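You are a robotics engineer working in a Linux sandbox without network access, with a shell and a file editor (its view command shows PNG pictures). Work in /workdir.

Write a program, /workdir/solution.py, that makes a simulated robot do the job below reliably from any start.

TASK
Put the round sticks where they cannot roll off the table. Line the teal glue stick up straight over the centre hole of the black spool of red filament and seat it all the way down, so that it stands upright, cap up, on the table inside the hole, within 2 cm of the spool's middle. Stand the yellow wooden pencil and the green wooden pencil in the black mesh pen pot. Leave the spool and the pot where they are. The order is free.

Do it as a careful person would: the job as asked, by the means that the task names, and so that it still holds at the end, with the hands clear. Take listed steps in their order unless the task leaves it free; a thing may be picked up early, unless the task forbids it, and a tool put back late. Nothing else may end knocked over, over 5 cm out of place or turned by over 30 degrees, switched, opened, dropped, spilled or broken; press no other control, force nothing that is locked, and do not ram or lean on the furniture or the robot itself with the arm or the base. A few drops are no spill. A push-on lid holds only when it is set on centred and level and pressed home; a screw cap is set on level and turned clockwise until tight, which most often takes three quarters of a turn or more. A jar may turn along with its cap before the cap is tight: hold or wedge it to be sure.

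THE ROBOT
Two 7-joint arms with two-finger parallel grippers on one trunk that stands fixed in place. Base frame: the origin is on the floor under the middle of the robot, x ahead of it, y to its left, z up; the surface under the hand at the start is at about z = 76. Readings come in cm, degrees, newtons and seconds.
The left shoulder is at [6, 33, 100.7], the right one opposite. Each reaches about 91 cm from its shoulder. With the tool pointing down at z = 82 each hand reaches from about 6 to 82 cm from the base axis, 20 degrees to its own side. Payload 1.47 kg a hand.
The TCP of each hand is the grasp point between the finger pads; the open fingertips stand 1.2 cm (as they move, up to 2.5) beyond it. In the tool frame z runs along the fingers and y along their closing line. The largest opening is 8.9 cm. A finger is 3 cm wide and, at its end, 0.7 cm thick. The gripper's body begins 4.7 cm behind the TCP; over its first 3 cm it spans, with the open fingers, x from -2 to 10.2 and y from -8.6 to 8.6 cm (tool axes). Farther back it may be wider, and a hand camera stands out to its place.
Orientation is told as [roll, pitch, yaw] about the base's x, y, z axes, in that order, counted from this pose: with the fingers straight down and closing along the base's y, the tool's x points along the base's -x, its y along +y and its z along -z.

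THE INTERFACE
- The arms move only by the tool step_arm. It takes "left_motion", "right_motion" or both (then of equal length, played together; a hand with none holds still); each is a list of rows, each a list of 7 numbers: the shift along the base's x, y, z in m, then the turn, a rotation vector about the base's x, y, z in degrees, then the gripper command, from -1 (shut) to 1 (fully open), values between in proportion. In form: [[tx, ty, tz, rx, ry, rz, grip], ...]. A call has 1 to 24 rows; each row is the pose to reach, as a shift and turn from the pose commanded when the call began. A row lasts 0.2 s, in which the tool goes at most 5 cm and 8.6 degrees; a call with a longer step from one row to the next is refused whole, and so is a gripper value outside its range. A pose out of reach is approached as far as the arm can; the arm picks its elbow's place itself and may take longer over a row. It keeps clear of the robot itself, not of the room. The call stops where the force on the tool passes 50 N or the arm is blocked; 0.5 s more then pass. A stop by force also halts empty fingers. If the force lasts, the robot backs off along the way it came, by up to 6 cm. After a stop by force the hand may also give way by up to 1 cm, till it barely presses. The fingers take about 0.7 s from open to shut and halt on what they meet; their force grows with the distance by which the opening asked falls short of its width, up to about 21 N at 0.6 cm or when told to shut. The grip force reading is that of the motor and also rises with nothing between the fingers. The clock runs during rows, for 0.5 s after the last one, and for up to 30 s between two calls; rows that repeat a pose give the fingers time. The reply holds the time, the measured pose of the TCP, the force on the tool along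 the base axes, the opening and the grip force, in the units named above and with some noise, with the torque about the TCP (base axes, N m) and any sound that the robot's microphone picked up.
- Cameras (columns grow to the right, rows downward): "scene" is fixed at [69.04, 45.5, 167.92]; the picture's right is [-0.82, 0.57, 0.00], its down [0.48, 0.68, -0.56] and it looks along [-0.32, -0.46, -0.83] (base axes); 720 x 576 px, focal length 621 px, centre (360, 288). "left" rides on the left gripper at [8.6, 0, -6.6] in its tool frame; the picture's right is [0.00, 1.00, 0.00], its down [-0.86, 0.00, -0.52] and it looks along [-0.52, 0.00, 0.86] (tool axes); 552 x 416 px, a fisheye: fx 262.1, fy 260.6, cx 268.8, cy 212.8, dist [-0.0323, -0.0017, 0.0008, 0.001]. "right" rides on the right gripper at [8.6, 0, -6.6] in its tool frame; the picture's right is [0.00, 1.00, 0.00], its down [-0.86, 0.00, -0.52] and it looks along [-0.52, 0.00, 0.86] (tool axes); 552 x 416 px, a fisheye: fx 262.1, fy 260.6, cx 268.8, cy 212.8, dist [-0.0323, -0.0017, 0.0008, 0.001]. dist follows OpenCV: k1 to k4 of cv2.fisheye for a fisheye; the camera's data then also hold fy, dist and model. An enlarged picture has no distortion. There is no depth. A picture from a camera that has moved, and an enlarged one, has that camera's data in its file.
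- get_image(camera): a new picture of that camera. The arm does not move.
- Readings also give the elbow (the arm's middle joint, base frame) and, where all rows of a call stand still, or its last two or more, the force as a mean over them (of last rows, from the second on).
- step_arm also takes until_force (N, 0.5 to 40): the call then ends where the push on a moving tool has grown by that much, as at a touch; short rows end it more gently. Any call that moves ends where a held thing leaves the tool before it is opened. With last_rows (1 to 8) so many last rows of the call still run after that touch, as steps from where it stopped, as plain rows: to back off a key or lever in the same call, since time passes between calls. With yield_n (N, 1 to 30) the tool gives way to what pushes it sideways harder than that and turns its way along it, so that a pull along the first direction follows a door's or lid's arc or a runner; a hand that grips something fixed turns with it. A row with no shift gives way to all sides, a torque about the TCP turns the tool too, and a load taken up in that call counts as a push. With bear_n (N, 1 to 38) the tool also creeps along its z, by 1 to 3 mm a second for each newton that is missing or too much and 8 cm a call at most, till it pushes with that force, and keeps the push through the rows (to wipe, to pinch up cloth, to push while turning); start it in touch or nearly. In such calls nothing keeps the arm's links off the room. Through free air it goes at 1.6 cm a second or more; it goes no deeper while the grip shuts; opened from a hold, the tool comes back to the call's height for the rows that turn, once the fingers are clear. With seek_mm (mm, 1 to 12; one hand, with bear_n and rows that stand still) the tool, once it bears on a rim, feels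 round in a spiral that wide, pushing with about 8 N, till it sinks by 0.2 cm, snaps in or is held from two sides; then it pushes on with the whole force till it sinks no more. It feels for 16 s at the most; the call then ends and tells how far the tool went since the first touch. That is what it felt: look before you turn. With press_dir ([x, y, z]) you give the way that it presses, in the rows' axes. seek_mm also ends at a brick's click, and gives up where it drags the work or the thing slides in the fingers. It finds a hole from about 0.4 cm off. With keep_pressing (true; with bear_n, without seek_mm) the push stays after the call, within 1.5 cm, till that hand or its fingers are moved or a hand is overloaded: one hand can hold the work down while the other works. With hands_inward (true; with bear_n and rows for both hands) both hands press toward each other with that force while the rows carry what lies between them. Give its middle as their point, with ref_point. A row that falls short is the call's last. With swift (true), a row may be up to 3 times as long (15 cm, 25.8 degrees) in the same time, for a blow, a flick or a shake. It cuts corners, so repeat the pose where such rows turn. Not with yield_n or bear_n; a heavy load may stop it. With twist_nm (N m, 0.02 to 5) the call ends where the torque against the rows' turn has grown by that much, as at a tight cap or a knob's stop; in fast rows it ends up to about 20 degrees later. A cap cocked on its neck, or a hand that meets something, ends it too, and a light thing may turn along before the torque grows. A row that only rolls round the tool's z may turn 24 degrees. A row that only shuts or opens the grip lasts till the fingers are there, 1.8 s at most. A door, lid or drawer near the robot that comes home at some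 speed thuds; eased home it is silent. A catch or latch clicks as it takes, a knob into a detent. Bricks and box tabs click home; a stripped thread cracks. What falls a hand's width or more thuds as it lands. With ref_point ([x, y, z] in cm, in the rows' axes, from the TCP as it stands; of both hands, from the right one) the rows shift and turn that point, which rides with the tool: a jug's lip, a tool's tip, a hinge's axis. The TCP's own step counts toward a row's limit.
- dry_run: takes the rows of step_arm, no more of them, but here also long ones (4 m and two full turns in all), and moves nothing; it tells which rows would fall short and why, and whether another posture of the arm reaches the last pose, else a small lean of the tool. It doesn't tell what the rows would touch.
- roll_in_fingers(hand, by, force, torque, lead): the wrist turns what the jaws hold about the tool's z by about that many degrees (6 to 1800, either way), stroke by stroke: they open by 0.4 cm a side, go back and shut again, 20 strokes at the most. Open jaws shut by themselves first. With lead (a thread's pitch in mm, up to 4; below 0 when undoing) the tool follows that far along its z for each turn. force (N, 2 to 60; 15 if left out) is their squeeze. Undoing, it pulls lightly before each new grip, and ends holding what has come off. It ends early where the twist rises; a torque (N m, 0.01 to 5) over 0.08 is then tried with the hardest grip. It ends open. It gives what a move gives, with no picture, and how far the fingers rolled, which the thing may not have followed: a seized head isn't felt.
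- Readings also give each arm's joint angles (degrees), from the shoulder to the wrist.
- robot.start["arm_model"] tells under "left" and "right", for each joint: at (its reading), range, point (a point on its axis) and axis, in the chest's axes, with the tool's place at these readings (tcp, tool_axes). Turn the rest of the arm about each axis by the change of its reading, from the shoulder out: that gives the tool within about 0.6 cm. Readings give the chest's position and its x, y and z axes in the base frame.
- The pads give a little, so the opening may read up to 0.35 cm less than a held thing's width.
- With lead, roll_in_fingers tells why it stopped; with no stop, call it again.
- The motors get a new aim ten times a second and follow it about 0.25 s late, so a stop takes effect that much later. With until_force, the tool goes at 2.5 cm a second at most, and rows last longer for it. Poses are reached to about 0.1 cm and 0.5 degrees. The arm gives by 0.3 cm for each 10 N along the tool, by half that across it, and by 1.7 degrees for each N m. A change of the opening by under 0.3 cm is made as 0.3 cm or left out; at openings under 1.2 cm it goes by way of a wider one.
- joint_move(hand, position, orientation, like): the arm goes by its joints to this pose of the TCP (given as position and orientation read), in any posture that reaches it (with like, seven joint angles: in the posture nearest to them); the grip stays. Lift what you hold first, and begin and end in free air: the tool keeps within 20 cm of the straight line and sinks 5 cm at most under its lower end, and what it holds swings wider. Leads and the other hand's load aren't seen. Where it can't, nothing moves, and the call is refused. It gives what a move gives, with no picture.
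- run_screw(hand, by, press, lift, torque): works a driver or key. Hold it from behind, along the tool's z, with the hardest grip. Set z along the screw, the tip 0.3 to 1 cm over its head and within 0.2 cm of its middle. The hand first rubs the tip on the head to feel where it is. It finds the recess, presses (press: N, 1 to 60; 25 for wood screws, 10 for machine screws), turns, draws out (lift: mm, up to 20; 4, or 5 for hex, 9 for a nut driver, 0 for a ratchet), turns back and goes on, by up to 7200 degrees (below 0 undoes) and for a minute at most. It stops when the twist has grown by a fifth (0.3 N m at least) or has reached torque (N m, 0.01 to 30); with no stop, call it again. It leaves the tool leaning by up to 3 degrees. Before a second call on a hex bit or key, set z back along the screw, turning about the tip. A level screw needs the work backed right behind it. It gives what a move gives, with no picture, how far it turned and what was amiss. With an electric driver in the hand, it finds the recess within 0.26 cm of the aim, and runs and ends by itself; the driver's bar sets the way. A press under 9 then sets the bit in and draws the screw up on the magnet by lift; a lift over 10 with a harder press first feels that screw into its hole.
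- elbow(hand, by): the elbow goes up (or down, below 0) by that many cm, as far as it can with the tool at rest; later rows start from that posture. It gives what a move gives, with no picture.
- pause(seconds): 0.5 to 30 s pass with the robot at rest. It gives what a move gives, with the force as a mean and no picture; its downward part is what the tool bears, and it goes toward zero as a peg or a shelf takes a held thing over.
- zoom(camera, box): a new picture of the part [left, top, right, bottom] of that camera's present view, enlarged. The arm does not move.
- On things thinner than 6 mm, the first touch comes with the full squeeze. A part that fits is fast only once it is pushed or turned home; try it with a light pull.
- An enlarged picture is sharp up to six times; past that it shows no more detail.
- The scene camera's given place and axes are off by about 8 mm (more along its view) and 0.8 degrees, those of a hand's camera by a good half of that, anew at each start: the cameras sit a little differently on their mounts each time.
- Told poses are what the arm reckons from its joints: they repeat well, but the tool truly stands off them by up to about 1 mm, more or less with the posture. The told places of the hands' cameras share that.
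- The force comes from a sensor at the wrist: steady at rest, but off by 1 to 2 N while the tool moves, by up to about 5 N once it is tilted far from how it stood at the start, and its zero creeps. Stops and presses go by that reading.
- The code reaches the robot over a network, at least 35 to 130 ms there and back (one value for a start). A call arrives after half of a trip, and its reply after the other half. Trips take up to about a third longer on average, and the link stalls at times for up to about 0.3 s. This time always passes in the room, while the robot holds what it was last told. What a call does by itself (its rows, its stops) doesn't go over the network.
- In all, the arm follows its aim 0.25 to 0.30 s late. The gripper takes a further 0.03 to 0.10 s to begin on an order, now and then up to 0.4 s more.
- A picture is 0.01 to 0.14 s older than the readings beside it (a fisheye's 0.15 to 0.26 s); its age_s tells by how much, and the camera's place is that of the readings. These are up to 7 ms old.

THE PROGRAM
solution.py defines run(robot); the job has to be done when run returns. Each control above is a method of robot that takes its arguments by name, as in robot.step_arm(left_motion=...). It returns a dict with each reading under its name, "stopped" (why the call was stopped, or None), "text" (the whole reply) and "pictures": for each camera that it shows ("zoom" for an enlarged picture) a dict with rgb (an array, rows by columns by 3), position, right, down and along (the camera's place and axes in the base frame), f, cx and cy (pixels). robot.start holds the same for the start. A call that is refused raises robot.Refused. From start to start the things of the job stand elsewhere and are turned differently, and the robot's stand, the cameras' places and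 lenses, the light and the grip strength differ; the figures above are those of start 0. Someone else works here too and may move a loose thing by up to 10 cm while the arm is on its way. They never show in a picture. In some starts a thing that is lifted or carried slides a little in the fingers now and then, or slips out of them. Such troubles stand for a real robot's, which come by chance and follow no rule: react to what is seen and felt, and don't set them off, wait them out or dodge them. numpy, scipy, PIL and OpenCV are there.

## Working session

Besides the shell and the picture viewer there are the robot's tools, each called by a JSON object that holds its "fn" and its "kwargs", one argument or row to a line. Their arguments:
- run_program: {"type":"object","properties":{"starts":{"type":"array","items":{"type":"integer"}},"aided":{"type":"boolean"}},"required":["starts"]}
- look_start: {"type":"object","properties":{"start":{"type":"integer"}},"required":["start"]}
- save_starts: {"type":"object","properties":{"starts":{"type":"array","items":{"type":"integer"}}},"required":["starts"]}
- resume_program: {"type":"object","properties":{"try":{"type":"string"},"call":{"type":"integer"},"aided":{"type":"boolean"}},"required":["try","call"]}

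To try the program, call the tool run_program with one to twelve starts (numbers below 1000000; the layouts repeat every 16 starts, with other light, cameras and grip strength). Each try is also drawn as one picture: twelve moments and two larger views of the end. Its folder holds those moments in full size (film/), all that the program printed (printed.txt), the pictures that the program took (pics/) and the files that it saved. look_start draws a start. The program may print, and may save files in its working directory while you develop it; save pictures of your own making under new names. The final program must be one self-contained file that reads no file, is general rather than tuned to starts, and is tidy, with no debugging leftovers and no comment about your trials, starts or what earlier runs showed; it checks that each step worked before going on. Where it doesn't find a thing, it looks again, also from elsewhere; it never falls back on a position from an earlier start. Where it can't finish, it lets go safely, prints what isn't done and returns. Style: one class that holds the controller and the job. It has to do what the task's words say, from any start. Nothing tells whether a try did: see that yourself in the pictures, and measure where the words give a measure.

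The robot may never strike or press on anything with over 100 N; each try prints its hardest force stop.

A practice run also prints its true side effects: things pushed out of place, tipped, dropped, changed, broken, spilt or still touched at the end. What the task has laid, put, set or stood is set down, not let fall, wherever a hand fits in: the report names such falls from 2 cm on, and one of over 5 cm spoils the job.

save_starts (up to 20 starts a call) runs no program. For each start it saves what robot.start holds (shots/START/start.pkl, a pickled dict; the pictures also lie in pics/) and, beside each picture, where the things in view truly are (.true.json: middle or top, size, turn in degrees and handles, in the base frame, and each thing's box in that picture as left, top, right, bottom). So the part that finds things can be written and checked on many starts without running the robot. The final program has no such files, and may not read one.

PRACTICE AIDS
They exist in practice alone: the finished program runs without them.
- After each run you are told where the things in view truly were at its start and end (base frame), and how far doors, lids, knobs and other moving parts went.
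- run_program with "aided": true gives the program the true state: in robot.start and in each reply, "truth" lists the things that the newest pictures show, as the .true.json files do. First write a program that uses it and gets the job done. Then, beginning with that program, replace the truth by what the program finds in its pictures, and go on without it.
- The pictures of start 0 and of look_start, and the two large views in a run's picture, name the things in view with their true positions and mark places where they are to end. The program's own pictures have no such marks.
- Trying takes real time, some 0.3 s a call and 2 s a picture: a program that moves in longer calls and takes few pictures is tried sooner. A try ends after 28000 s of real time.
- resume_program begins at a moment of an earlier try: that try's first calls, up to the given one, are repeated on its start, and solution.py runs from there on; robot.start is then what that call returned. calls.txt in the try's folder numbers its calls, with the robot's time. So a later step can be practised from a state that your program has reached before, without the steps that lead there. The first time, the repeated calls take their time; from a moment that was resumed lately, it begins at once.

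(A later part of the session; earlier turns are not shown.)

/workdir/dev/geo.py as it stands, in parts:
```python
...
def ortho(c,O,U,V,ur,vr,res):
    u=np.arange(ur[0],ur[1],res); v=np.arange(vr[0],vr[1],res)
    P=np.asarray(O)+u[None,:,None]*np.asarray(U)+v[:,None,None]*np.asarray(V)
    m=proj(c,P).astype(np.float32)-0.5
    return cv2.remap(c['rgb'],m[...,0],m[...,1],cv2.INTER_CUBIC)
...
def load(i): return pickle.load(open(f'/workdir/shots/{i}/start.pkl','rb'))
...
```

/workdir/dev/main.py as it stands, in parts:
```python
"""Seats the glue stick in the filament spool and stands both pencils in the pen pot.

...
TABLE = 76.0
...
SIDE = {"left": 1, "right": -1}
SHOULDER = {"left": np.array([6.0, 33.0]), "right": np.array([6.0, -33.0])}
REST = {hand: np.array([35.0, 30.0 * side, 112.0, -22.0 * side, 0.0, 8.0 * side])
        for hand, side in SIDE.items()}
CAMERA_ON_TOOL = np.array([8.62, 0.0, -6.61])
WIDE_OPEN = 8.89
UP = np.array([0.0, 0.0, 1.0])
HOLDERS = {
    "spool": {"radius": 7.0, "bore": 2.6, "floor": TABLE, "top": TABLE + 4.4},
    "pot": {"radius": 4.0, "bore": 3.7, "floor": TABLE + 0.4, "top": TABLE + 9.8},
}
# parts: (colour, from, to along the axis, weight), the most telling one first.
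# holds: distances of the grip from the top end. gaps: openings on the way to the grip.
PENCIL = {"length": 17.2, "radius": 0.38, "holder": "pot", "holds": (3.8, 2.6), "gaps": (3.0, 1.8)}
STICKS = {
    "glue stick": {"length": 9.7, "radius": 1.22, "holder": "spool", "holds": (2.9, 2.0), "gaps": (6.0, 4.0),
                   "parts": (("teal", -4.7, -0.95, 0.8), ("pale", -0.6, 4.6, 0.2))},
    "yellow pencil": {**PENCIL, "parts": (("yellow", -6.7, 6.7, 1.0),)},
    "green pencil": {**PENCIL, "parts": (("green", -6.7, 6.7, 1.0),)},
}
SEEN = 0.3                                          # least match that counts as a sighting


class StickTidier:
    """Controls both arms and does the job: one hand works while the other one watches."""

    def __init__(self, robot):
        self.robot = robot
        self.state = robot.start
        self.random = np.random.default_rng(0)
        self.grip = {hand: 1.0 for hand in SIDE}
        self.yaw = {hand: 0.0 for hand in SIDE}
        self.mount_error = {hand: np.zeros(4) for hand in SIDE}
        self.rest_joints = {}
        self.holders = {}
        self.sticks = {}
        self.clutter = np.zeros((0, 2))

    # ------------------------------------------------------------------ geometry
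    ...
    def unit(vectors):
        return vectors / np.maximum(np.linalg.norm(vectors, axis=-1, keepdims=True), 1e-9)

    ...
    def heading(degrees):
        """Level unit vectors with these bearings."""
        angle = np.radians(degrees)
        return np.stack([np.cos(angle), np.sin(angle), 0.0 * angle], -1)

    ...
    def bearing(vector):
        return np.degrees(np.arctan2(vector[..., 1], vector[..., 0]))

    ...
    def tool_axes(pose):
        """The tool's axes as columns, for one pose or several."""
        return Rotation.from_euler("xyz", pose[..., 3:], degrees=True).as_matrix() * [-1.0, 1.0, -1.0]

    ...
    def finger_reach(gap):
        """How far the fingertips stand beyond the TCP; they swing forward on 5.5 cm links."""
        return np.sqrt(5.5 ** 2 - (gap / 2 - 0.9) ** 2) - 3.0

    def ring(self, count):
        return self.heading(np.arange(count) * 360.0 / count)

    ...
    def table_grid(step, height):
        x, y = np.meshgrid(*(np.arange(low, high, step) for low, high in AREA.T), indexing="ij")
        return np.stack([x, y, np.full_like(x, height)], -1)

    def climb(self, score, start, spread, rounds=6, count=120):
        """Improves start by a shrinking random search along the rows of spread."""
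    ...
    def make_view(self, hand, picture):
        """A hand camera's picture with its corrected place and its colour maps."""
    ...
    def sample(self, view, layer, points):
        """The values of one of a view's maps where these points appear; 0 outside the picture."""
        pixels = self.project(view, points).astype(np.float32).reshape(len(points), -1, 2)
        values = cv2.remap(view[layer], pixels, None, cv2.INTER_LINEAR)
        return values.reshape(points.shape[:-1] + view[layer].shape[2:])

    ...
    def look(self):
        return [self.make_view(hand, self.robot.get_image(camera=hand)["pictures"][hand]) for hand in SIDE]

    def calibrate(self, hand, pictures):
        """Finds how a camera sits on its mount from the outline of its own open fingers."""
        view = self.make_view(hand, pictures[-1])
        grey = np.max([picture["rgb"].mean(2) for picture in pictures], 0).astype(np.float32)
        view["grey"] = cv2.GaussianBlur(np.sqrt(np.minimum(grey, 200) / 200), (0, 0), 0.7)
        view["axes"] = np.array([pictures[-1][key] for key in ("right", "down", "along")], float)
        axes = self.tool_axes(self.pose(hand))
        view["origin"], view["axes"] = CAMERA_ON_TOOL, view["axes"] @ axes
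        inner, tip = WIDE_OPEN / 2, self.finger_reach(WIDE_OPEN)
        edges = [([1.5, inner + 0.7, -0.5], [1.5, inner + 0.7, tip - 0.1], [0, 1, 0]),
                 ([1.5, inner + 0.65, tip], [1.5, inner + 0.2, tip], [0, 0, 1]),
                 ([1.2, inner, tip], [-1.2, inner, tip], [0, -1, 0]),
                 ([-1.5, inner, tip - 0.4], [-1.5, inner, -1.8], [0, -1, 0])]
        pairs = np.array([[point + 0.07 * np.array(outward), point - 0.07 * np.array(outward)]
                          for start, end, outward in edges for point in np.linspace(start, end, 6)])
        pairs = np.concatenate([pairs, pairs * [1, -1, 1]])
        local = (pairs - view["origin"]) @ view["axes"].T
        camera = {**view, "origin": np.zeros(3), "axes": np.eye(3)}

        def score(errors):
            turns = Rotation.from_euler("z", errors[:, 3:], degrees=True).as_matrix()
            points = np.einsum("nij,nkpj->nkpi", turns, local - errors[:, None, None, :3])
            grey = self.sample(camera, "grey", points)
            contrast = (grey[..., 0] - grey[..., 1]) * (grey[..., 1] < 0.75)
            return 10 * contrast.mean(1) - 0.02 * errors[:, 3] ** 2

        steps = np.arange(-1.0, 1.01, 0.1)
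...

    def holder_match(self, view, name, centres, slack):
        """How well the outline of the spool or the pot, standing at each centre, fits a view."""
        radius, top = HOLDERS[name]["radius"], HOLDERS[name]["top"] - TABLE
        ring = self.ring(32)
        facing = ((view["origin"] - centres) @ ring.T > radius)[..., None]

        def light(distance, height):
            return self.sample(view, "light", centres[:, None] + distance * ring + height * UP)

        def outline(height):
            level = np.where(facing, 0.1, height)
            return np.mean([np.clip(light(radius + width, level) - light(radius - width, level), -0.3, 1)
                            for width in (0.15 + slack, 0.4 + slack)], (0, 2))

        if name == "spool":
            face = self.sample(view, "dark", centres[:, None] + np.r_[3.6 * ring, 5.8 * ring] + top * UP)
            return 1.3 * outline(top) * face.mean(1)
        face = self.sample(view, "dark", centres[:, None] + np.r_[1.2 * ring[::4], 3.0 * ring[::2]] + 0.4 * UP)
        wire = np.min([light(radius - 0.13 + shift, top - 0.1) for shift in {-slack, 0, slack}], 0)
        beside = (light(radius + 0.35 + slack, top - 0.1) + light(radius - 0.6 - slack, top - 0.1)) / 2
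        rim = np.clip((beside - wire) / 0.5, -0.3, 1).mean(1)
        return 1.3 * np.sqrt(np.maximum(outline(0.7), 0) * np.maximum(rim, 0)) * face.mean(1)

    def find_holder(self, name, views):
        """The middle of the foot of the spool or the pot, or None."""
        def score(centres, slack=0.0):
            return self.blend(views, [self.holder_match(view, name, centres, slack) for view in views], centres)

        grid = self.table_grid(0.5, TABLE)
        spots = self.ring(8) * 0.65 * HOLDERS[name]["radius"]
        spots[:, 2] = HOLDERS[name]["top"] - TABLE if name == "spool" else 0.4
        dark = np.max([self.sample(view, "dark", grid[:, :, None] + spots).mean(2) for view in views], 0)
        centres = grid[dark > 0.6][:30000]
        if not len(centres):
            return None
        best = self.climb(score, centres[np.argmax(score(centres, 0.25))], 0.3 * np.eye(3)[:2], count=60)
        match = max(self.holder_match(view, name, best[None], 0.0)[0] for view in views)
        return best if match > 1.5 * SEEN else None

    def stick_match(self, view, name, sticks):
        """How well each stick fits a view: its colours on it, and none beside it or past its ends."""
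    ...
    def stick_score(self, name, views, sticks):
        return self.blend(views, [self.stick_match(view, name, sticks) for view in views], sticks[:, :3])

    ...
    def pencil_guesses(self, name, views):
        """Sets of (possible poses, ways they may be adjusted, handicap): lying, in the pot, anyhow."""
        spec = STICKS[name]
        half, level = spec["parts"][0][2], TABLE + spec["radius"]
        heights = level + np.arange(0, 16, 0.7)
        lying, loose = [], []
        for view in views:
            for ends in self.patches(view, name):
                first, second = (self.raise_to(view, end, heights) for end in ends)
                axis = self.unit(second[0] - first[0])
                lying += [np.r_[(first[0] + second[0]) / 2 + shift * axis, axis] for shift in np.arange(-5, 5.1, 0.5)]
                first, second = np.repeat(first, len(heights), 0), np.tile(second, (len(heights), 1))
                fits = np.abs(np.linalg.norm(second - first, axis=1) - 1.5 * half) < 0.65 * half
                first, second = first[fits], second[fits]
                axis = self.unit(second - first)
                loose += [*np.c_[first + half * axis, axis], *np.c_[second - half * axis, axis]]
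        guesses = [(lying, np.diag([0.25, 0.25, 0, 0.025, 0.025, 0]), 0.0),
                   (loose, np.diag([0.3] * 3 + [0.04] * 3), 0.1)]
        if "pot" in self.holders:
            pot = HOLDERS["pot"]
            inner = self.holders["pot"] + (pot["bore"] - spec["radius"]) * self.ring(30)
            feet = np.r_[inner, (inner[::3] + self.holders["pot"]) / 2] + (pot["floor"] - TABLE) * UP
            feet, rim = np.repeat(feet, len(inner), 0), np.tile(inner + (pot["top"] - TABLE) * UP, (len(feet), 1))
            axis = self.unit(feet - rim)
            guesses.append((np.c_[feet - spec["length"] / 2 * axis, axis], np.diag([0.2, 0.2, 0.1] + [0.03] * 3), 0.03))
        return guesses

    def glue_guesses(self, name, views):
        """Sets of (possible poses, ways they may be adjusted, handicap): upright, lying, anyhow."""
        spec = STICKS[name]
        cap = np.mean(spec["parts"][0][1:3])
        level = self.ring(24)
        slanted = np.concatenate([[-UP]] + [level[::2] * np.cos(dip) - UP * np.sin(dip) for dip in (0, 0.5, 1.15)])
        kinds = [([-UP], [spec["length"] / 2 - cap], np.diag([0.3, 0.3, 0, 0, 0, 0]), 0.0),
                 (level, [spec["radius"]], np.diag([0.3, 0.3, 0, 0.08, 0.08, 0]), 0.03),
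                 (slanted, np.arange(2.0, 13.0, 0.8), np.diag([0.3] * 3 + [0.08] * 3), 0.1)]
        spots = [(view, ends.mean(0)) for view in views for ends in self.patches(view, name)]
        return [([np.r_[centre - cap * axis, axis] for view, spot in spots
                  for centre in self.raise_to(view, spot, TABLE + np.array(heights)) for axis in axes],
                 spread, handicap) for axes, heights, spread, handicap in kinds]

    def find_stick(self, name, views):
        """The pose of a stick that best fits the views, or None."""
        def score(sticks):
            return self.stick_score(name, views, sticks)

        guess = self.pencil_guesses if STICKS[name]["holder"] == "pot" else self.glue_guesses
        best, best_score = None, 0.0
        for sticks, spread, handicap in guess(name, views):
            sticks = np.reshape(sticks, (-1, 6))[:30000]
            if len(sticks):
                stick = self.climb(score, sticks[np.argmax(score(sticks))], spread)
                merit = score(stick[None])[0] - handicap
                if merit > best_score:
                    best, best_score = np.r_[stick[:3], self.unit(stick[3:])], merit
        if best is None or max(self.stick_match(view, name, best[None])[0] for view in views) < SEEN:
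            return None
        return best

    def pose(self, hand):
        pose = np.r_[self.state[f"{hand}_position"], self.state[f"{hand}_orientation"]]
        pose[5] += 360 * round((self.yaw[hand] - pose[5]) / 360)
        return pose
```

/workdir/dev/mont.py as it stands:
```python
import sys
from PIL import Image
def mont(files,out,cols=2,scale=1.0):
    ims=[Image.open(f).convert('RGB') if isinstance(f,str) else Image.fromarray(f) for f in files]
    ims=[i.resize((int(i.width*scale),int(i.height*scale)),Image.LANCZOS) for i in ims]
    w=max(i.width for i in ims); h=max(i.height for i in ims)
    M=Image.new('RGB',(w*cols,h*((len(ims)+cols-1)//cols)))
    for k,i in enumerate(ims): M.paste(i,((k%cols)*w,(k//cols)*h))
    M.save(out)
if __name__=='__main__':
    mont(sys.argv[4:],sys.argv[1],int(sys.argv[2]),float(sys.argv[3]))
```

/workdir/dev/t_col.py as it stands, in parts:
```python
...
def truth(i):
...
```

```bash
cd /workdir/dev; python3 - <<'EOF'
import re
s=open('main.py').read()

# ---- constants
s=s.replace('''SHOULDER = {"left": np.array([6.0, 33.0]), "right": np.array([6.0, -33.0])}''',
'''SHOULDER = {hand: np.array([6.0, 33.0 * side, 100.7]) for hand, side in SIDE.items()}''')
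a=s.index('# parts: (colour'); b=s.index('class StickTidier')
s=s[:a]+'''# parts: (colour, from, to along the axis, weight), the most telling one first.
# holds: distances of the grip from the top end. gaps: openings on the way to the grip.
# leans: slants at which it is put in. most_lean: the slant up to which it counts as standing.
PENCIL = {"length": 17.2, "radius": 0.38, "holder": "pot", "holds": (3.8, 2.6, 1.6), "gaps": (3.0, 1.8),
          "leans": (15, 21), "most_lean": 45}
STICKS = {
    "glue stick": {"length": 9.7, "radius": 1.22, "holder": "spool", "holds": (2.9, 2.0), "gaps": (6.0, 4.0),
                   "leans": (0,), "most_lean": 12,
                   "parts": (("teal", -4.7, -0.95, 0.8), ("pale", -0.6, 4.6, 0.2))},
    "yellow pencil": {**PENCIL, "parts": (("yellow", -6.7, 6.7, 1.0),)},
    "green pencil": {**PENCIL, "parts": (("green", -6.7, 6.7, 1.0),)},
}
THINGS = [*HOLDERS, *STICKS]
SEEN = 0.3                                          # least match that counts as a sighting
TOUCH = 3.0                                         # force (N) that ends a guarded move
ATTEMPTS = 7                                        # for each stick


'''+s[b:]
s=s.replace('''        self.holders = {}
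        self.sticks = {}
        self.clutter = np.zeros((0, 2))
''','''        self.places = {}                # where each thing was last seen
        self.ranges = {}                # and from how far
        self.clutter = np.zeros((0, 3))
        self.failed_poses = []
        self.load = None                # name, place in the tool frame and first grip pose of what is held
''')
s=s.replace('self.holders["pot"]','self.places["pot"]').replace('"pot" in self.holders','"pot" in self.places')

a=s.index('    def calibrate'); b=s.index('        inner, tip = WIDE_OPEN')
s=s[:a]+'''    def calibrate(self, hand, pictures):
        """Finds how a camera sits on its mount from the outline of its own open fingers."""
        grey = np.max([picture["rgb"].mean(2) for picture in pictures], 0).astype(np.float32)
        view = self.make_view(hand, pictures[-1])
        camera = {**view, "origin": np.zeros(3), "axes": np.eye(3),
                  "grey": cv2.GaussianBlur(np.sqrt(np.minimum(grey, 200) / 200), (0, 0), 0.7)}
'''+s[b:]
s=s.replace('''        local = (pairs - view["origin"]) @ view["axes"].T
        camera = {**view, "origin": np.zeros(3), "axes": np.eye(3)}
''','''        local = (pairs - CAMERA_ON_TOOL) @ (view["axes"] @ self.tool_axes(self.pose(hand))).T
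''')
s=s.replace('def holder_match(self, view, name, centres, slack):','def holder_match(self, view, name, centres, slack=0.0):')
s=s.replace('return 1.3 * outline(top) * face.mean(1)','return outline(top) * face.mean(1)').replace('return 1.3 * np.sqrt(','return np.sqrt(')
s=s.replace('''        best = self.climb(score, centres[np.argmax(score(centres, 0.25))], 0.3 * np.eye(3)[:2], count=60)
        match = max(self.holder_match(view, name, best[None], 0.0)[0] for view in views)
        return best if match > 1.5 * SEEN else None
''','''        return self.climb(score, centres[np.argmax(score(centres, 0.25))], 0.3 * np.eye(3)[:2], count=60)
''')
s=s.replace('"""The middle of the foot of the spool or the pot, or None."""','"""The best fitting place for the middle of the foot of the spool or the pot, if any."""')
a=s.index('    def find_stick')
s=s[:a]+open('/dev/stdin').read() if False else s[:a]
open('part1.py','w').write(s)
EOF
cat > part2.py <<'EOF'
    def find_stick(self, name, views):
        """The best fitting pose of a stick, if any. One that is free in height needs both views."""
        spec = STICKS[name]

        def score(sticks):
            lowest = sticks[:, 2] - np.abs(self.unit(sticks[:, 3:])[:, 2]) * spec["length"] / 2
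            return self.stick_score(name, views, sticks) - np.maximum(TABLE - 0.3 - lowest, 0)

        guess = self.pencil_guesses if spec["holder"] == "pot" else self.glue_guesses
        best, best_merit = None, 0.0
        for sticks, spread, handicap in guess(name, views):
            sticks = np.reshape(sticks, (-1, 6))[:30000]
            if len(sticks):
                stick = self.climb(score, sticks[np.argmax(score(sticks))], spread)[None]
                merit = score(stick)[0]
                if handicap >= FREE:
                    merit = min(self.stick_match(view, name, stick)[0] for view in views)
                if merit - handicap > best_merit:
                    best, best_merit = np.r_[stick[0, :3], self.unit(stick[0, 3:])], merit - handicap
        return best

    def find_clutter(self, views):
        """Points over the far part of the table that no view shows to be free."""
        points = np.concatenate([self.table_grid(2.5, TABLE + height).reshape(-1, 3) for height in (1.5, 5, 9, 13)])
        points = points[points[:, 0] > 52]
        for view in views:
            view["clear"] = cv2.dilate(view["bare"], np.ones((5, 5)))
            points = points[self.sample(view, "clear", points) < 0.5]
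        known = self.obstacles()
        apart = np.linalg.norm(points[:, None, :2] - known[:, :2], axis=-1).min(1, initial=99)
        return points[apart > 4]

    # ------------------------------------------------------------------ keeping track of things

    @staticmethod
    def spine(name, sticks, count=2):
        """Points along each stick, from its top to its foot."""
        shares = np.linspace(-0.5, 0.5, count)[:, None] * STICKS[name]["length"]
        return sticks[..., None, :3] + shares * sticks[..., None, 3:]

    def shift(self, name, old, new):
        """How far apart two places of a thing are."""
        if name in HOLDERS:
            return np.linalg.norm(new - old)
        return np.linalg.norm(self.spine(name, new) - self.spine(name, old), axis=1).max()

    def observe(self, names=THINGS, views=None):
        """Looks for these things and returns the ones seen. A sighting from afar that merely
        confirms a nearer one doesn't replace it."""
        views = views or self.look()
        seen = set()
        for name in names:
            find, match = ((self.find_holder, self.holder_match) if name in HOLDERS
                           else (self.find_stick, self.stick_match))
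            place = find(name, views)
            ranges = [np.linalg.norm(place[:3] - view["origin"]) for view in views
                      if place is not None and match(view, name, place[None])[0] > SEEN]
            if not ranges:
                continue
            seen.add(name)
            old = self.places.get(name)
            if old is not None:
                if "pencil" in name and place[3:] @ old[3:] < 0:
                    place[3:] *= -1
                if min(ranges) > 1.2 * self.ranges[name] and self.shift(name, old, place) < 0.025 * min(ranges):
                    continue
            self.places[name], self.ranges[name] = place, min(ranges)
        return seen

    def in_place(self, name):
        """Whether a stick was last seen standing in its holder."""
        spec = STICKS[name]
        if name not in self.places or spec["holder"] not in self.places:
            return False
        holder, axis = HOLDERS[spec["holder"]], self.places[name][3:]
        if (abs(axis[2]) if "pencil" in name else -axis[2]) < np.cos(np.radians(spec["most_lean"])):
            return False
        foot = min(self.spine(name, self.places[name]), key=lambda end: end[2])
        at_rim = foot + axis * (holder["top"] - foot[2]) / axis[2]
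        off_centre = np.linalg.norm((np.array([foot, at_rim]) - self.places[spec["holder"]])[:, :2], axis=1)
        return foot[2] < holder["floor"] + 2.0 and off_centre.max() < holder["bore"] - spec["radius"] + 1.0

    def obstacles(self, without=()):
        """The known things as balls: rows of x, y, z and radius."""
        balls = [np.zeros((0, 4))]
        for name, place in self.places.items():
            if name in without:
                continue
            if name in STICKS:
                points, radius = self.spine(name, place, 18), STICKS[name]["radius"]
            else:
                holder, radius = HOLDERS[name], 0.3
                rim = self.ring(int(5 * holder["radius"])) * (holder["radius"] - radius)
                top = holder["top"] - TABLE - radius
                walls = [rim + level * UP for level in np.linspace(0.5, top, int(top / 2) + 1)]
                points = place + np.concatenate(walls + [self.ring(16) * (holder["bore"] + radius) + top * UP])
            balls.append(np.c_[points, np.full(len(points), radius)])
        return np.concatenate(balls)

    # ------------------------------------------------------------------ planning

    def hand_boxes(self, gap):
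        """The hand as boxes in the tool frame, mirrored in y: low and high corners, fingers first."""
        inner, tip = gap / 2, self.finger_reach(gap)
        return np.array([[[-1.5, inner, tip - 2.2], [1.5, inner + 0.8, tip]],
                         [[-1.6, inner, tip - 6.0], [1.6, inner + 1.9, tip - 2.2]],
                         [[-1.0, 0.0, -10.5], [1.0, inner + 4.2, tip - 5.5]],
                         [[-2.0, 0.0, -7.7], [2.0, 5.2, -4.7]],
                         [[-6.5, 0.0, -12.0], [10.8, 2.0, -7.5]],
                         [[3.8, 0.0, -12.0], [10.8, 2.0, -4.7]],
                         [[-4.5, 0.0, -30.0], [4.5, 5.2, -7.7]],
                         [[-11.5, 0.0, -30.0], [11.5, 10.0, -19.0]]])

    def hand_distances(self, poses, gap, points):
        """How far each point is from the hand in each pose."""
        local = ((points - poses[:, None, :3]) @ self.tool_axes(poses)).astype(np.float32)
        local[..., 1] = np.abs(local[..., 1])
        squares = [np.square(local - np.clip(local, low, high)).sum(-1)
                   for low, high in self.hand_boxes(gap).astype(np.float32)]
        return np.sqrt(np.min(squares, 0))

    def hand_room(self, poses, gap, balls):
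        return (self.hand_distances(poses, gap, balls[:, :3]) - balls[:, 3]).min(1, initial=99)

    def hand_heights(self, poses, gap):
        """How high over the table each of the hand's boxes is in each pose."""
        boxes = self.hand_boxes(gap)
        boxes[:, 0, 1] = -boxes[:, 1, 1]
        rise = self.tool_axes(poses)[:, None, None, 2] * boxes
        return poses[:, 2:3] - TABLE + rise.min(2).sum(-1)

    def stick_room(self, name, sticks, balls):
        """How far each of these poses of a stick is from the nearest ball."""
        offsets = balls[:, :3] - sticks[:, None, :3]
        half = STICKS[name]["length"] / 2
        along = np.clip(np.sum(offsets * sticks[:, None, 3:], -1, keepdims=True), -half, half)
        distances = np.linalg.norm(offsets - along * sticks[:, None, 3:], axis=-1) - balls[:, 3]
        return distances.min(1, initial=99) - STICKS[name]["radius"]

    def carried(self, poses, held):
        """Where a stick that is held so in the tool frame is in each pose."""
        axes = self.tool_axes(poses)
        return np.c_[poses[:, :3] + axes @ held[:3], axes @ held[3:]]

    def held_at(self, pose, stick):
        """A stick's place in the tool frame, once the fingers have centred it."""
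        axes = self.tool_axes(pose)
        return np.r_[(stick[:3] - pose[:3]) @ axes * [1, 0, 1], self.unit(stick[3:] @ axes * [1, 0, 1])]

    def yaw_at(self, hand, point, turn):
        """The yaw that is turned so far from the bearing of a point seen from the shoulder.
        The wrist's last joint is in the middle of its range at a turn of 180."""
        return self.bearing(point - SHOULDER[hand]) + SIDE[hand] * turn

    def strain(self, hand, poses):
        """A cost for poses that stretch, fold or wind up the arm, or that went wrong before."""
        wrist = np.linalg.norm(poses[:, :3] - 24.7 * self.tool_axes(poses)[..., 2] - SHOULDER[hand], axis=1)
        turn = SIDE[hand] * (poses[:, 5] - self.yaw_at(hand, poses[:, :3], 0))
        cost = (np.maximum(wrist - 56, 0) + np.maximum(35 - wrist, 0)) / 6
        cost += np.maximum(np.abs(turn - 180) - 145, 0) / 30
        for pose in self.failed_poses:
            cost += 3 * np.exp(-np.sum(((poses - pose) / [2, 2, 4, 15, 15, 25]) ** 2, 1))
        return cost

    def crowding(self, poses, gap):
        """A cost for poses in which the hand may meet something unknown."""
        near = self.clutter[np.linalg.norm(self.clutter - poses[:, :3].mean(0), axis=1) < 38]
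        return np.sqrt(np.clip(1 - self.hand_distances(poses, gap, near) / 2.5, 0, 1).sum(1))

    def grip_pose(self, name, stick, hold, gap, pitch, yaw):
        """The pose in which the fingers are round a stick, hold cm from its top. Of the two yaws
        in line with a stick that isn't upright, the nearer one is taken."""
        if abs(stick[5]) < 0.985:
            yaw += (self.bearing(stick[3:]) - yaw + 90) % 180 - 90
        pose = np.r_[stick[:3] + (hold - STICKS[name]["length"] / 2) * stick[3:], 0.0, pitch, yaw]
        pose[:3] -= 1.1 * self.tool_axes(pose)[:, 2]
        pose[2] -= min(self.hand_heights(pose[None], gap)[0, 0], 0)
        return pose

    def grips(self, hand, name):
        """The ways in which a hand may take a stick, the best first."""
        spec, stick = STICKS[name], self.places[name]
        ends = (1, -1) if "pencil" in name else (1,)
        turns = range(30, 331, 30) if abs(stick[5]) >= 0.985 else (60, 180, 300)
        balls, found = self.obstacles(without=[name]), []
        for gap in spec["gaps"]:
            options = []
            for end, hold, pitch, turn in itertools.product(ends, spec["holds"], (0, -20, 20, 45), turns):
                turned = stick * [1, 1, 1, end, end, end]
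                pose = self.grip_pose(name, turned, hold, gap, pitch, self.yaw_at(hand, stick[:3], turn))
                held = self.held_at(pose, turned)
                if -50 < self.slant(held) - spec["leans"][0] < 79:
                    options.append({"end": end, "hold": hold, "gap": gap, "pose": pose, "held": held})
            if not options:
                continue
            poses = np.array([option["pose"] for option in options])
            room = np.min([self.hand_room(poses + np.r_[rise * UP, 0, 0, 0], gap, balls) for rise in (0, 3, 7)], 0)
            room = np.minimum(room, self.hand_heights(poses, gap)[:, 2:].min(1))
            costs = (self.strain(hand, poses) + self.crowding(poses, gap) + 1.5 * np.maximum(2.5 - room, 0)
                     + np.abs(poses[:, 4]) / (8 if "pencil" in name else 25) + np.abs(poses[:, 5]) / 600)
            for option, cost, clear in zip(options, costs, room > 0.0):
                if clear:
                    found.append({**option, "cost": cost + 0.4 * (spec["holds"][0] - option["hold"]
                                                                  + spec["gaps"][0] - gap)})
        return sorted(found, key=lambda option: option["cost"])

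    @staticmethod
    def slant(held):
        """The tool's pitch at which a stick that is held so hangs plumb."""
        return np.degrees(np.arctan2(-held[3], held[5]))

    def seats(self, hand, name, held, yaw_now):
        """The ways in which a held stick may be stood in its holder, the best first."""
        spec = STICKS[name]
        holder, centre = HOLDERS[spec["holder"]], self.places[spec["holder"]]
        depth, gap = holder["top"] - holder["floor"], spec["gaps"][0]
        balls, others = self.obstacles(without=[name]), self.obstacles(without=[name, *HOLDERS])
        inside = others[np.linalg.norm(others[:, :2] - centre[:2], axis=1) < holder["radius"] + 3.5]
        offsets = np.r_[[0 * UP], self.ring(8), 1.7 * self.ring(8)] if len(inside) else [0 * UP]
        lean, turn, x, y = np.array([(lean, turn, *offset[:2]) for lean in spec["leans"]
                                     for turn in range(20, 341, 20) for offset in offsets]).T
        poses = np.c_[np.zeros((len(lean), 4)), self.slant(held) - lean, self.yaw_at(hand, centre, turn)]
        sticks = self.carried(poses, held)
        axes = sticks[:, 3:]
        span = axes * depth / axes[:, 2:]
        feet = np.c_[centre[0] + x, centre[1] + y, np.full(len(x), holder["floor"] + depth / 2)] - span / 2
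        poses[:, :3] = feet - self.spine(name, sticks)[:, 1]
        draw = np.c_[span / depth, np.zeros((len(span), 3))]
        over = poses + draw * (inside[:, 2].max(initial=holder["top"]) + 2.5 - holder["floor"])
        back = poses - np.c_[6 * self.tool_axes(poses)[..., 2], np.zeros((len(span), 3))]

        off_centre = np.linalg.norm((np.array([feet, feet + span]) - centre)[..., :2], axis=-1).max(0)
        play = np.minimum(holder["bore"] - spec["radius"] - off_centre,
                          self.stick_room(name, self.carried(poses, held), others) + 0.3)
        room = np.min([self.hand_room(way, gap, balls) for way in (poses, poses + 4 * draw, back)], 0)
        room = np.minimum(room, self.hand_heights(poses, gap).min(1))
        costs = (self.strain(hand, poses) + self.strain(hand, over) + self.crowding(poses, gap) / 2
                 + 3 * np.maximum(1.6 - play, 0) + 1.5 * np.maximum(2.5 - room, 0)
                 + np.abs(poses[:, 5] - yaw_now) / 200 + np.abs(turn - 180) * np.abs(poses[:, 4]) / 6000)
        found, turns = [], set()
        for index in np.argsort(costs):
            if room[index] > 0.0 and play[index] > 0.0 and turn[index] not in turns:
                turns.add(turn[index])
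                found.append({"over": over[index], "pose": poses[index], "back": back[index], "cost": costs[index]})
        return found

    def route(self, start, goal, gap, load=None):
        """Way points from start to goal at the lowest height that keeps clear of everything."""
        balls = self.obstacles(without=[load["name"]] if load else [])
        for height in TABLE + np.arange(9, 37, 2):
            ways = [np.r_[end[:2], max(end[2], height), end[3:]] for end in (start, goal)]
            poses = np.r_[[ways[0]], self.between(ways, 2.0, 8.0)]
            heights = self.hand_heights(poses, gap)
            room = min(self.hand_room(poses, gap, balls).min(), heights[:, :2].min() - 3, heights[:, 3:].min() - 11)
            if load:
                sticks = self.carried(poses, load["held"])
                room = min(room, self.stick_room(load["name"], sticks, balls).min(),
                           self.spine(load["name"], sticks)[..., 2].min() - TABLE - 2.5)
            if room > 1.9:
                break
        return [*ways, goal]

    def reachable(self, hand, ways):
        poses = self.between([self.pose(hand), *ways], 80.0, 60.0)
        try:
            return "would fall short" not in self.robot.dry_run(**self.motion(hand, poses[:24]))["text"]
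        except self.robot.Refused:
            return False

    def reachable_seat(self, hand, load, before=()):
        """The best seat for a load that the arm can get to, after the given way points, or None."""
        start = before[-1] if len(before) else self.pose(hand)
        for seat in self.seats(hand, load["name"], load["held"], start[5])[:8]:
            route = self.route(start, seat["over"], 2 * STICKS[load["name"]]["radius"], load)
            if self.reachable(hand, [*before, *route, seat["pose"], seat["back"]]):
                return seat
        return None

    def choose_grip(self, name):
        """A hand and a grip with which a stick can be both taken and put in; the other hand makes way."""
        grips = {hand: self.grips(hand, name) for hand in SIDE}
        costs = {}
        for hand in SIDE:
            seats = grips[hand] and self.seats(hand, name, grips[hand][0]["held"], grips[hand][0]["pose"][5])
            if grips[hand]:
                costs[hand] = (grips[hand][0]["cost"] + (seats[0]["cost"] if seats else 9)
                               - SIDE[hand] * self.places[name][1] / 40)
        for hand in sorted(costs, key=costs.get):
            self.make_way(hand, [self.places[name], self.places[STICKS[name]["holder"]]])
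            tried = []
            for grip in grips[hand]:
                if len(tried) == 6 or any(np.abs(grip["pose"] - pose)[3:].max() < 5 for pose in tried):
                    continue
                tried.append(grip["pose"])
                ways = [*self.route(self.pose(hand), self.above(grip["pose"], STAGES[0]), grip["gap"]), grip["pose"]]
                if self.reachable(hand, ways) and self.reachable_seat(hand, {"name": name, **grip}, ways):
                    return hand, grip
        raise RuntimeError("no hand has room and reach to take it and put it in")

    # ------------------------------------------------------------------ moving

    def pose(self, hand):
        pose = np.r_[self.state[f"{hand}_position"], self.state[f"{hand}_orientation"]]
        pose[5] += 360 * round((self.yaw[hand] - pose[5]) / 360)
        return pose

    def gap(self, hand):
        return self.state[f"{hand}_finger_gap"]

    @staticmethod
    def above(pose, rise):
        return pose + [0, 0, rise, 0, 0, 0]

    @staticmethod
    def between(ways, step, turn, eased=False):
        """Poses through the way points, at most step (cm) and turn (degrees) apart."""
        poses = []
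        for start, end in zip(ways, ways[1:]):
            span = max(np.linalg.norm((end - start)[:3]) / step, np.linalg.norm((end - start)[3:]) / turn)
            shares = np.linspace(0, 1, int(span * (1.5 if eased else 1)) + 2)[1:, None]
            poses.append(start + (end - start) * (shares ** 2 * (3 - 2 * shares) if eased else shares))
        return np.concatenate(poses)

    def motion(self, hand, poses):
        """These poses as the rows of a call."""
        start = self.pose(hand)
        turns = Rotation.from_matrix(self.tool_axes(poses) @ self.tool_axes(start).T).as_rotvec(degrees=True)
        for index in range(1, len(turns)):
            options = turns[index] + np.outer([-360, 0, 360], self.unit(turns[index]))
            turns[index] = options[np.argmin(np.linalg.norm(options - turns[index - 1], axis=1))]
        rows = np.c_[(poses - start)[:, :3] / 100, turns, np.full(len(poses), self.grip[hand])]
        return {f"{hand}_motion": rows.tolist()}

    def play(self, hand, poses, **guard):
        """Runs a hand through poses. Returns whether its guard ended that early; raises for other stops."""
        for first in range(0, len(poses), 20):
            part = poses[first:first + 20]
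            self.state = self.robot.step_arm(**self.motion(hand, part), **guard)
            self.yaw[hand] = part[:, 5].mean()
            stopped, now = self.state["stopped"], self.pose(hand)
            if stopped and guard and "changed by as much" in stopped:
                return True
            if stopped:
                raise RuntimeError(stopped)
            if (np.linalg.norm((now - part[-1])[:3]) > 1.0
                    or np.abs(self.tool_axes(now) - self.tool_axes(part[-1])).max() > 0.08):
                self.failed_poses.append(poses[-1])
                raise RuntimeError(f"the {hand} arm fell short of its aim")
        return False

    def move(self, hand, *ways):
        self.play(hand, self.between([self.pose(hand), *ways], 4.3, 7.0, eased=True))

    def travel(self, hand, goal):
        self.move(hand, *self.route(self.pose(hand), goal, self.gap(hand), self.load))

    def feel(self, hand, goal, step=0.5):
        """Moves slowly toward a pose; returns whether the hand touched something on the way."""
        return self.play(hand, self.between([self.pose(hand), goal], step, 2.0), until_force=TOUCH)

    def set_gap(self, hand, gap):
        self.grip[hand] = min(2 * gap / WIDE_OPEN - 1, 1.0)
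        self.state = self.robot.step_arm(**self.motion(hand, self.pose(hand)[None]))

    def park(self, hand):
        """Brings an empty hand to its rest pose, open and in its usual posture."""
        try:
            self.travel(hand, self.above(self.pose(hand), max(TABLE + 24 - self.pose(hand)[2], 0)))
        except RuntimeError:
            pass
        self.set_gap(hand, WIDE_OPEN)
        try:
            self.travel(hand, REST[hand])
        except RuntimeError:
            pass
        usual = self.rest_joints.setdefault(hand, self.state[f"{hand}_joint angles"])
        if np.abs(np.subtract(self.state[f"{hand}_joint angles"], usual)).max() > 45:
            try:
                self.state = self.robot.joint_move(hand=hand, position=REST[hand][:3].tolist(),
                                                   orientation=REST[hand][3:].tolist(), like=usual)
                self.yaw[hand] = REST[hand][5]
            except self.robot.Refused as refusal:
                print(refusal)

    def make_way(self, hand, places):
        """Puts a hand at rest, and the other one where it can watch these places from aside."""
        other = next(other for other in SIDE if other != hand)
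        aside = REST[other].copy()
        aside[1] = SIDE[other] * max(abs(aside[1]), *(SIDE[other] * place[1] + 30 for place in places))
        for who, goal in ((other, aside), (hand, REST[hand])):
            if np.abs(self.pose(who) - goal).max() > 2:
                self.travel(who, goal)

    # ------------------------------------------------------------------ the job

    def look_closely(self, point):
        """Looks at a point on the table from near by, with the hand on its side."""
        hand = "left" if point[1] > 0 else "right"
        self.make_way(hand, [point])
        yaw = self.yaw_at(hand, point, 40)
        reach = (point - 9 * self.heading(yaw) - SHOULDER[hand])[:2]
        spot = SHOULDER[hand][:2] + self.unit(reach) * np.clip(np.linalg.norm(reach), 30, 56)
        self.travel(hand, np.r_[spot, TABLE + 25, 0, 0, yaw])
        return self.observe()

    def survey(self, names):
        """Looks over the table, and again from other places for any of these things that isn't seen
        or is seen at its holder without standing in it. What stays unseen is forgotten."""
        for hand in SIDE:
            if np.abs(self.pose(hand) - REST[hand]).max() > 2:
                self.park(hand)
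        views = self.look()
        seen = self.observe(views=views)
        self.clutter = self.find_clutter(views)
        for name in names:
            home = self.places.get(STICKS[name]["holder"]) if name in STICKS else None
            doubtful = (name in seen and home is not None and not self.in_place(name)
                        and np.linalg.norm((self.places[name][:3] - home)[:2]) < 7)
            if name in seen and not doubtful:
                continue
            for point in [place[:3] for place in (self.places.get(name), home) if place is not None] + LOOKOUTS:
                try:
                    seen |= self.look_closely(point)
                except RuntimeError as trouble:
                    print(f"Looking for the {name}: {trouble}")
                if name in seen:
                    break
            else:
                self.places.pop(name, None)

    def holding(self, hand, name):
        return self.grip[hand] == -1 and abs(self.gap(hand) / (2 * STICKS[name]["radius"]) - 0.97) < 0.35

    def pick_up(self, hand, name, grip):
        """Comes down on a stick in stages, aiming anew at each, and shuts the fingers on it."""
        pose, ends = grip["pose"], [1, 1, 1] + [grip["end"]] * 3
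        self.travel(hand, self.above(pose, STAGES[0]))
        self.set_gap(hand, grip["gap"])
        for rise in STAGES:
            if rise < STAGES[0] and self.feel(hand, self.above(pose, rise)):
                self.failed_poses.append(pose)
                raise RuntimeError("the hand met something on its way down")
            for _ in range(5):
                if name not in self.observe(THINGS if rise == STAGES[0] else [name]):
                    raise RuntimeError("it is no longer in sight")
                if self.in_place(name):
                    return
                aimed = pose
                pose = self.grip_pose(name, self.places[name] * ends, grip["hold"], grip["gap"], *pose[4:])
                change = (pose - aimed)[:3] @ self.tool_axes(pose)
                if np.linalg.norm(change) > 2.5 or abs(pose[5] - aimed[5]) > 15:
                    raise RuntimeError("it has moved")
                if abs(change[1]) < 0.25 and abs(change[0]) < 0.5:
                    break
                self.feel(hand, self.above(pose, rise))
        self.feel(hand, self.above(pose, -0.6 if self.hand_heights(pose[None], grip["gap"])[0, 0] < 0.3 else 0), 0.3)
        self.set_gap(hand, 0)
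        if not self.holding(hand, name):
            self.failed_poses.append(pose)
            raise RuntimeError("the fingers did not close on it")
        self.load = {"name": name, "held": self.held_at(pose, self.places[name] * ends), "from": self.pose(hand)}

    def check_load(self, hand):
        """Measures how the held stick sits in the fingers, and sees where the other things are now."""
        name, expected = self.load["name"], self.load["held"]
        views, pose = self.look(), self.pose(hand)
        self.observe([other for other in THINGS if other != name], views)
        pivot = np.array([0.0, 0.0, 1.6])

        def slid(changes):
            turns = Rotation.from_euler("y", changes[:, 2:], degrees=True)
            middles = expected[:3] - pivot + changes[:, :1] * expected[3:] + changes[:, 1:2] * across
            return np.c_[pivot + turns.apply(middles), turns.apply(expected[3:])]

        def score(changes):
            axes, helds = self.tool_axes(pose), slid(changes)
            sticks = np.c_[pose[:3] + helds[:, :3] @ axes.T, helds[:, 3:] @ axes.T]
            return self.stick_score(name, views, sticks) - np.abs(changes) @ [0.005, 0.04, 0.002]

        across = np.cross(expected[3:], [0, 1, 0])
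        grid = np.array(list(itertools.product(np.arange(-4, 4.1, 0.4), [0], range(-60, 61, 2))))
        self.load["held"] = slid(self.climb(score, grid[np.argmax(score(grid))], np.diag([0.3, 0.2, 1.5]))[None])[0]

    def put_in(self, hand, name):
        """Carries the held stick over its holder, lowers it until its foot touches the floor and lets go."""
        holder = STICKS[name]["holder"]
        self.move(hand, self.above(self.pose(hand), 7))
        self.check_load(hand)
        for _ in range(6):
            seat = self.reachable_seat(hand, self.load)
            if seat is None:
                raise RuntimeError(f"the hand has no room or reach at the {holder}")
            aimed = self.carried(seat["pose"][None], self.load["held"])[0], self.places[holder]
            self.travel(hand, seat["over"])
            self.check_load(hand)
            stick = self.carried(seat["pose"][None], self.load["held"])[0]
            if self.shift(name, aimed[0], stick) + self.shift(holder, aimed[1], self.places[holder]) > 0.6:
                continue
            down = np.r_[stick[3:], 0, 0, 0]
            touched = self.feel(hand, seat["pose"] - 1.5 * down) or self.feel(hand, seat["pose"] + 1.5 * down, 0.3)
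            if touched and self.pose(hand)[2] < seat["pose"][2] + 1.8 and self.holding(hand, name):
                self.places[name], self.ranges[name] = stick, np.inf
                return self.let_go(hand)
            self.failed_poses.append(seat["pose"])
            self.move(hand, seat["over"])
            self.check_load(hand)
        raise RuntimeError(f"it would not go into the {holder}")

    def let_go(self, hand):
        """Opens the fingers and draws them back along themselves."""
        self.set_gap(hand, STICKS[self.load["name"]]["gaps"][0])
        self.load = None
        pose = self.pose(hand)
        self.move(hand, pose - np.r_[6 * self.tool_axes(pose)[:, 2], 0, 0, 0])

    def put_back(self, hand):
        """Sets the held stick down where it was taken."""
        self.travel(hand, self.above(self.load["from"], 4))
        self.feel(hand, self.above(self.load["from"], -0.5), 0.3)
        self.let_go(hand)

    def put_away(self, name):
        """One attempt at a stick; it ends with a close look at the result and an empty hand."""
        hand, grip = self.choose_grip(name)
        try:
            self.pick_up(hand, name, grip)
            if self.load:
                self.put_in(hand, name)
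                pose = self.pose(hand)
                self.travel(hand, np.r_[pose[:2], TABLE + 26, 0, 0.4 * pose[4], pose[5]])
                self.set_gap(hand, WIDE_OPEN)
                self.observe()
        finally:
            try:
                if self.load and self.holding(hand, name):
                    self.put_back(hand)
            finally:
                self.load = None
                if self.grip[hand] == -1:
                    self.set_gap(hand, grip["gap"])
                self.park(hand)

    def next_stick(self, attempts):
        """The glue stick first, then the pencil that is nearer to the pot; failed ones wait their turn."""
        def order(name):
            way = np.linalg.norm(self.places[name][:3] - self.places[STICKS[name]["holder"]])
            return attempts[name] // 3, "pencil" in name, way

        return min((name for name in STICKS if attempts[name] < ATTEMPTS and not self.in_place(name)
                    and name in self.places and STICKS[name]["holder"] in self.places), key=order, default=None)

    def do_job(self):
        for hand in SIDE:
            self.park(hand)
            self.calibrate(hand, [self.robot.start["pictures"][hand],
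                                  self.robot.get_image(camera=hand)["pictures"][hand]])
        attempts = dict.fromkeys(STICKS, 0)
        self.survey(THINGS)
        while name := self.next_stick(attempts):
            attempts[name] += 1
            try:
                self.put_away(name)
            except (RuntimeError, self.robot.Refused) as trouble:
                print(f"The {name}: {trouble}")
            self.survey([name])
        for hand in SIDE:
            self.park(hand)
        for name, spec in STICKS.items():
            if not self.in_place(name):
                print(f"Not done: the {name} does not stand in the {spec['holder']}.")


def run(robot):
    StickTidier(robot).do_job()
EOF
python3 - <<'EOF'
s=open('/workdir/dev/part1.py').read()+open('/workdir/dev/part2.py').read()
s=s.replace('''TOUCH = 3.0 ''','''FREE = 0.1                                          # handicap of a pose that rests on nothing known
STAGES = (12.0, 6.0, 2.0)                           # heights over a grip from which the hand aims
LOOKOUTS = [np.array([x, y, TABLE]) for x, y in ((48, 5), (45, 35), (45, -30), (66, -15), (66, 20),
                                                 (50, -55), (50, 58))]
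TOUCH = 3.0 ''')
s=s.replace('[0.04] * 3), 0.1)]','[0.04] * 3), FREE)]').replace('[0.08] * 3), 0.1)]','[0.08] * 3), FREE)]')
open('/workdir/dev/main.py','w').write(s)
EOF
rm part1.py part2.py
cat > t_per.py <<'EOF'
import sys,time,types
from geo import *; from t_col import truth
from main import *
np.set_printoptions(precision=2,suppress=True,linewidth=200)
ims=[]
for i in [int(a) for a in sys.argv[1:]] or range(16):
    s=load(i); T=truth(i); t0=time.time()
    c=StickTidier(types.SimpleNamespace(start=s))
    for h in SIDE: c.calibrate(h,[s['pictures'][h]])
    V=[c.make_view(h,s['pictures'][h]) for h in SIDE]; line=f"{i:2d} "
    c.observe(views=V)
    for n in HOLDERS:
        p=c.places.get(n)
        if p is None: line+=f'{n} NONE '; continue
        m=[c.holder_match(v,n,p[None],0)[0] for v in V]
        line+=f"{n[:2]}{p[:2]-T[n]['centre'][:2] if n in T else p[:2]}({m[0]:.2f},{m[1]:.2f}) "
    for n in STICKS:
        p=c.places.get(n); t=T[n.split()[0]]
        if p is None: line+=f'{n} NONE '; continue
        m=[c.stick_match(v,n,p[None])[0] for v in V]; d=p[:3]-t['centre']
        if n!='glue stick':
            u=c.heading(t['yaw']); d=np.array([d@u,d@np.cross(UP,u),d[2]]); e=f"{(c.bearing(p[3:])-t['yaw']+90)%180-90:.1f}"
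        else: e=f'{p[5]:.2f}'
        line+=f"{n[:2]}{d}{e}({m[0]:.2f},{m[1]:.2f}) "
    c.clutter=c.find_clutter(V)
    print(line.replace('  ',' '),len(c.clutter))
    t0=time.time()
    for n in STICKS:
        for h in SIDE:
            g=c.grips(h,n)
            if g:
                se=c.seats(h,n,g[0]['held'],g[0]['pose'][5])
                if len(sys.argv)>1: print('   ',n,h,g[0]['pose'],round(g[0]['cost'],2),g[0]['hold'],g[0]['gap'],se and (se[0]['pose'],round(se[0]['cost'],2)))
    if len(sys.argv)>1: print(time.time()-t0)
    im=ortho(s['pictures']['right'],[0,0,76],[0,-1,0],[-1,0,0],(-66,66),(-86,-26),.3)
    for x,y,z in c.clutter[np.argsort(c.clutter[:,2])]:
        cv2.circle(im,(int((66-y)/.3),int((86-x)/.3)),2,{77.5:(0,200,0),81:(0,0,255),85:(255,160,0),89:(255,0,0)}[z],-1)
    ims.append(im)
from mont import mont
mont(ims[:12],'/tmp/hull.png',3)
EOF
python3 t_per.py
```

```text
 0 sp[-0.12 -0.05](0.54,0.37) po[-0.3  0.15](0.39,0.41) gl[0.04 0.05 0.05]-1.00(0.79,0.61) ye[ 0.56 -0.18 -0.02]-0.3(0.84,0.11) gr[ 0.49 0.11 -0.02]-0.2(0.32,0.54)  603
 1 sp[-0.14 -0.49](0.68,0.36) po[-0.18 -0.17](0.60,0.50) gl[-0.03 -0.31 0.05]-1.00(0.85,0.71) ye[ 0.31 -0.24 -0.02]-0.0(0.83,0.60) gr[ 0.52 0.2 -0.02]-0.9(-0.02,0.65)  569
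 2 sp[-0.1 -0.01](0.59,0.30) po[-0.13 0.06](0.68,0.44) gl[-0.14 -0.14 0.05]-1.00(0.85,0.50) ye[ 0.47 -0.26 -0.02]0.5(0.87,0.88) gr[ 0.53 0.33 -0.02]0.5(0.17,0.52)  513
 3 sp[ 0.11 -0.21](0.54,0.40) po[ 0.02 -0.23](0.00,0.57) gl[ 0.26 -0.08 0.05]-1.00(0.82,0.73) ye[ 0.46 0.12 -0.02]-0.3(0.70,0.20) gr[ 0.62 -0.17 -0.02]-0.4(0.52,0.65)  522
 4 sp[-0.19 -0.23](0.51,0.41) po[-0.58 -0.2 ](0.55,0.24) gl[-0.25 -0.33 0.05]-1.00(0.87,0.81) ye[ 0.42 0.27 -0.02]-0.3(0.86,0.84) gr[ 0.17 0.28 -0.02]0.3(0.33,0.63)  381
 5 sp[53.88 5.16](0.53,0.44) po[-0.5  0.14](0.54,0.51) gl[-0.23 -0.11 0.05]-1.00(0.87,0.87) ye[ 0.74 -0.23 -0.02]-0.5(0.90,0.86) gr[ 0.23 0.23 -0.02]0.7(0.78,0.83)  495
 6 sp[ 0.05 -0.25](0.58,0.32) po[-0.16 0.02](0.35,0.57) gl[-0.05 -0.32 0.05]-1.00(0.86,0.71) ye[ 0.74 0.03 -0.02]0.2(0.85,0.84) gr[ 0.08 -0.31 -0.02]1.6(-0.26,0.68)  407
 7 sp[63.63 18.75](0.41,0.34) po[-0.58 -0.11](0.10,0.57) gl[-0.35 -0.06 0.05]-1.00(0.83,0.83) ye[ 0.38 -0.01 -0.02]0.3(0.77,0.28) gr[ 1.08 -0.51 -0.02]0.4(0.18,0.73)  640
 8 sp[61.24 21.46](0.63,0.53) po[-0.35 0.03](0.44,0.65) gl[-0.23 -0.05 0.05]-1.00(0.85,0.86) ye[ 0.75 -0.05 -0.02]0.3(0.89,0.84) gr[ 0.61 -0.19 -0.02]0.1(0.64,0.88)  525
 9 sp[-0.1 -0.15](0.58,0.56) po[-0.21 -0.05](0.58,0.67) gl[ 0.03 -0.17 0.05]-1.00(0.78,0.83) ye[ 0.51 -0.11 -0.02]-0.1(0.92,0.77) gr[ 0.48 0.15 -0.02]-0.2(0.49,0.90)  467
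10 sp[-0.36 0.14](0.65,0.38) po[-0.85 -0.36](0.00,0.60) gl[-0.13 -0.02 0.05]-1.00(0.81,0.81) ye[ 0.6  0.26 -0.02]0.5(0.90,0.89) gr[ 0.71 -0.63 -0.02]-0.0(0.51,0.75)  463
11 sp[-0.06 -0.02](0.67,0.43) po[-0.26 0.02](0.42,0.60) gl[-0.18 -0.09 0.05]-1.00(0.88,0.89) ye[ 0.65 0.01 -0.02]0.2(0.92,0.85) gr[ 0.3  0.12 -0.02]0.2(0.39,0.74)  378
12 sp[0.52 0.08](0.80,0.04) po[-0.4 -0.38](0.00,0.70) gl[0.51 0.11 0.05]-1.00(0.86,0.65) ye[ 0.49 0.41 -0.02]-0.0(0.77,-0.22) gr[ 1.01 0.2 -0.02]-0.6(0.11,0.83)  510
13 sp[0.07 0.12](0.49,0.52) po[0.04 0.21](0.41,0.48) gl[-0.06 -0.13 0.05]-1.00(0.85,0.75) ye[ 0.66 -0.02 -0.02]0.8(0.89,0.83) gr[ 0.55 0.28 -0.02]0.0(0.24,0.77)  584
14 sp[73.37 12.8 ](0.47,0.48) po[-0.69 0.03](0.48,0.71) gl[-0.36 -0.19 0.05]-1.00(0.90,0.86) ye[ 1.07 -0.29 -0.02]0.8(0.88,0.58) gr[ 0.4 -0.68 -0.02]0.0(0.37,0.86)  309
15 sp[-0.1 -0. ](0.66,0.42) po[-0.04 0.1 ](0.68,0.56) gl[ 0.01 -0.08 0.05]-1.00(0.84,0.72) ye[ 0.59 0.  -0.02]0.6(0.92,0.54) gr[ 0.54 0.11 -0.02]0.3(0.79,0.77)  566
```

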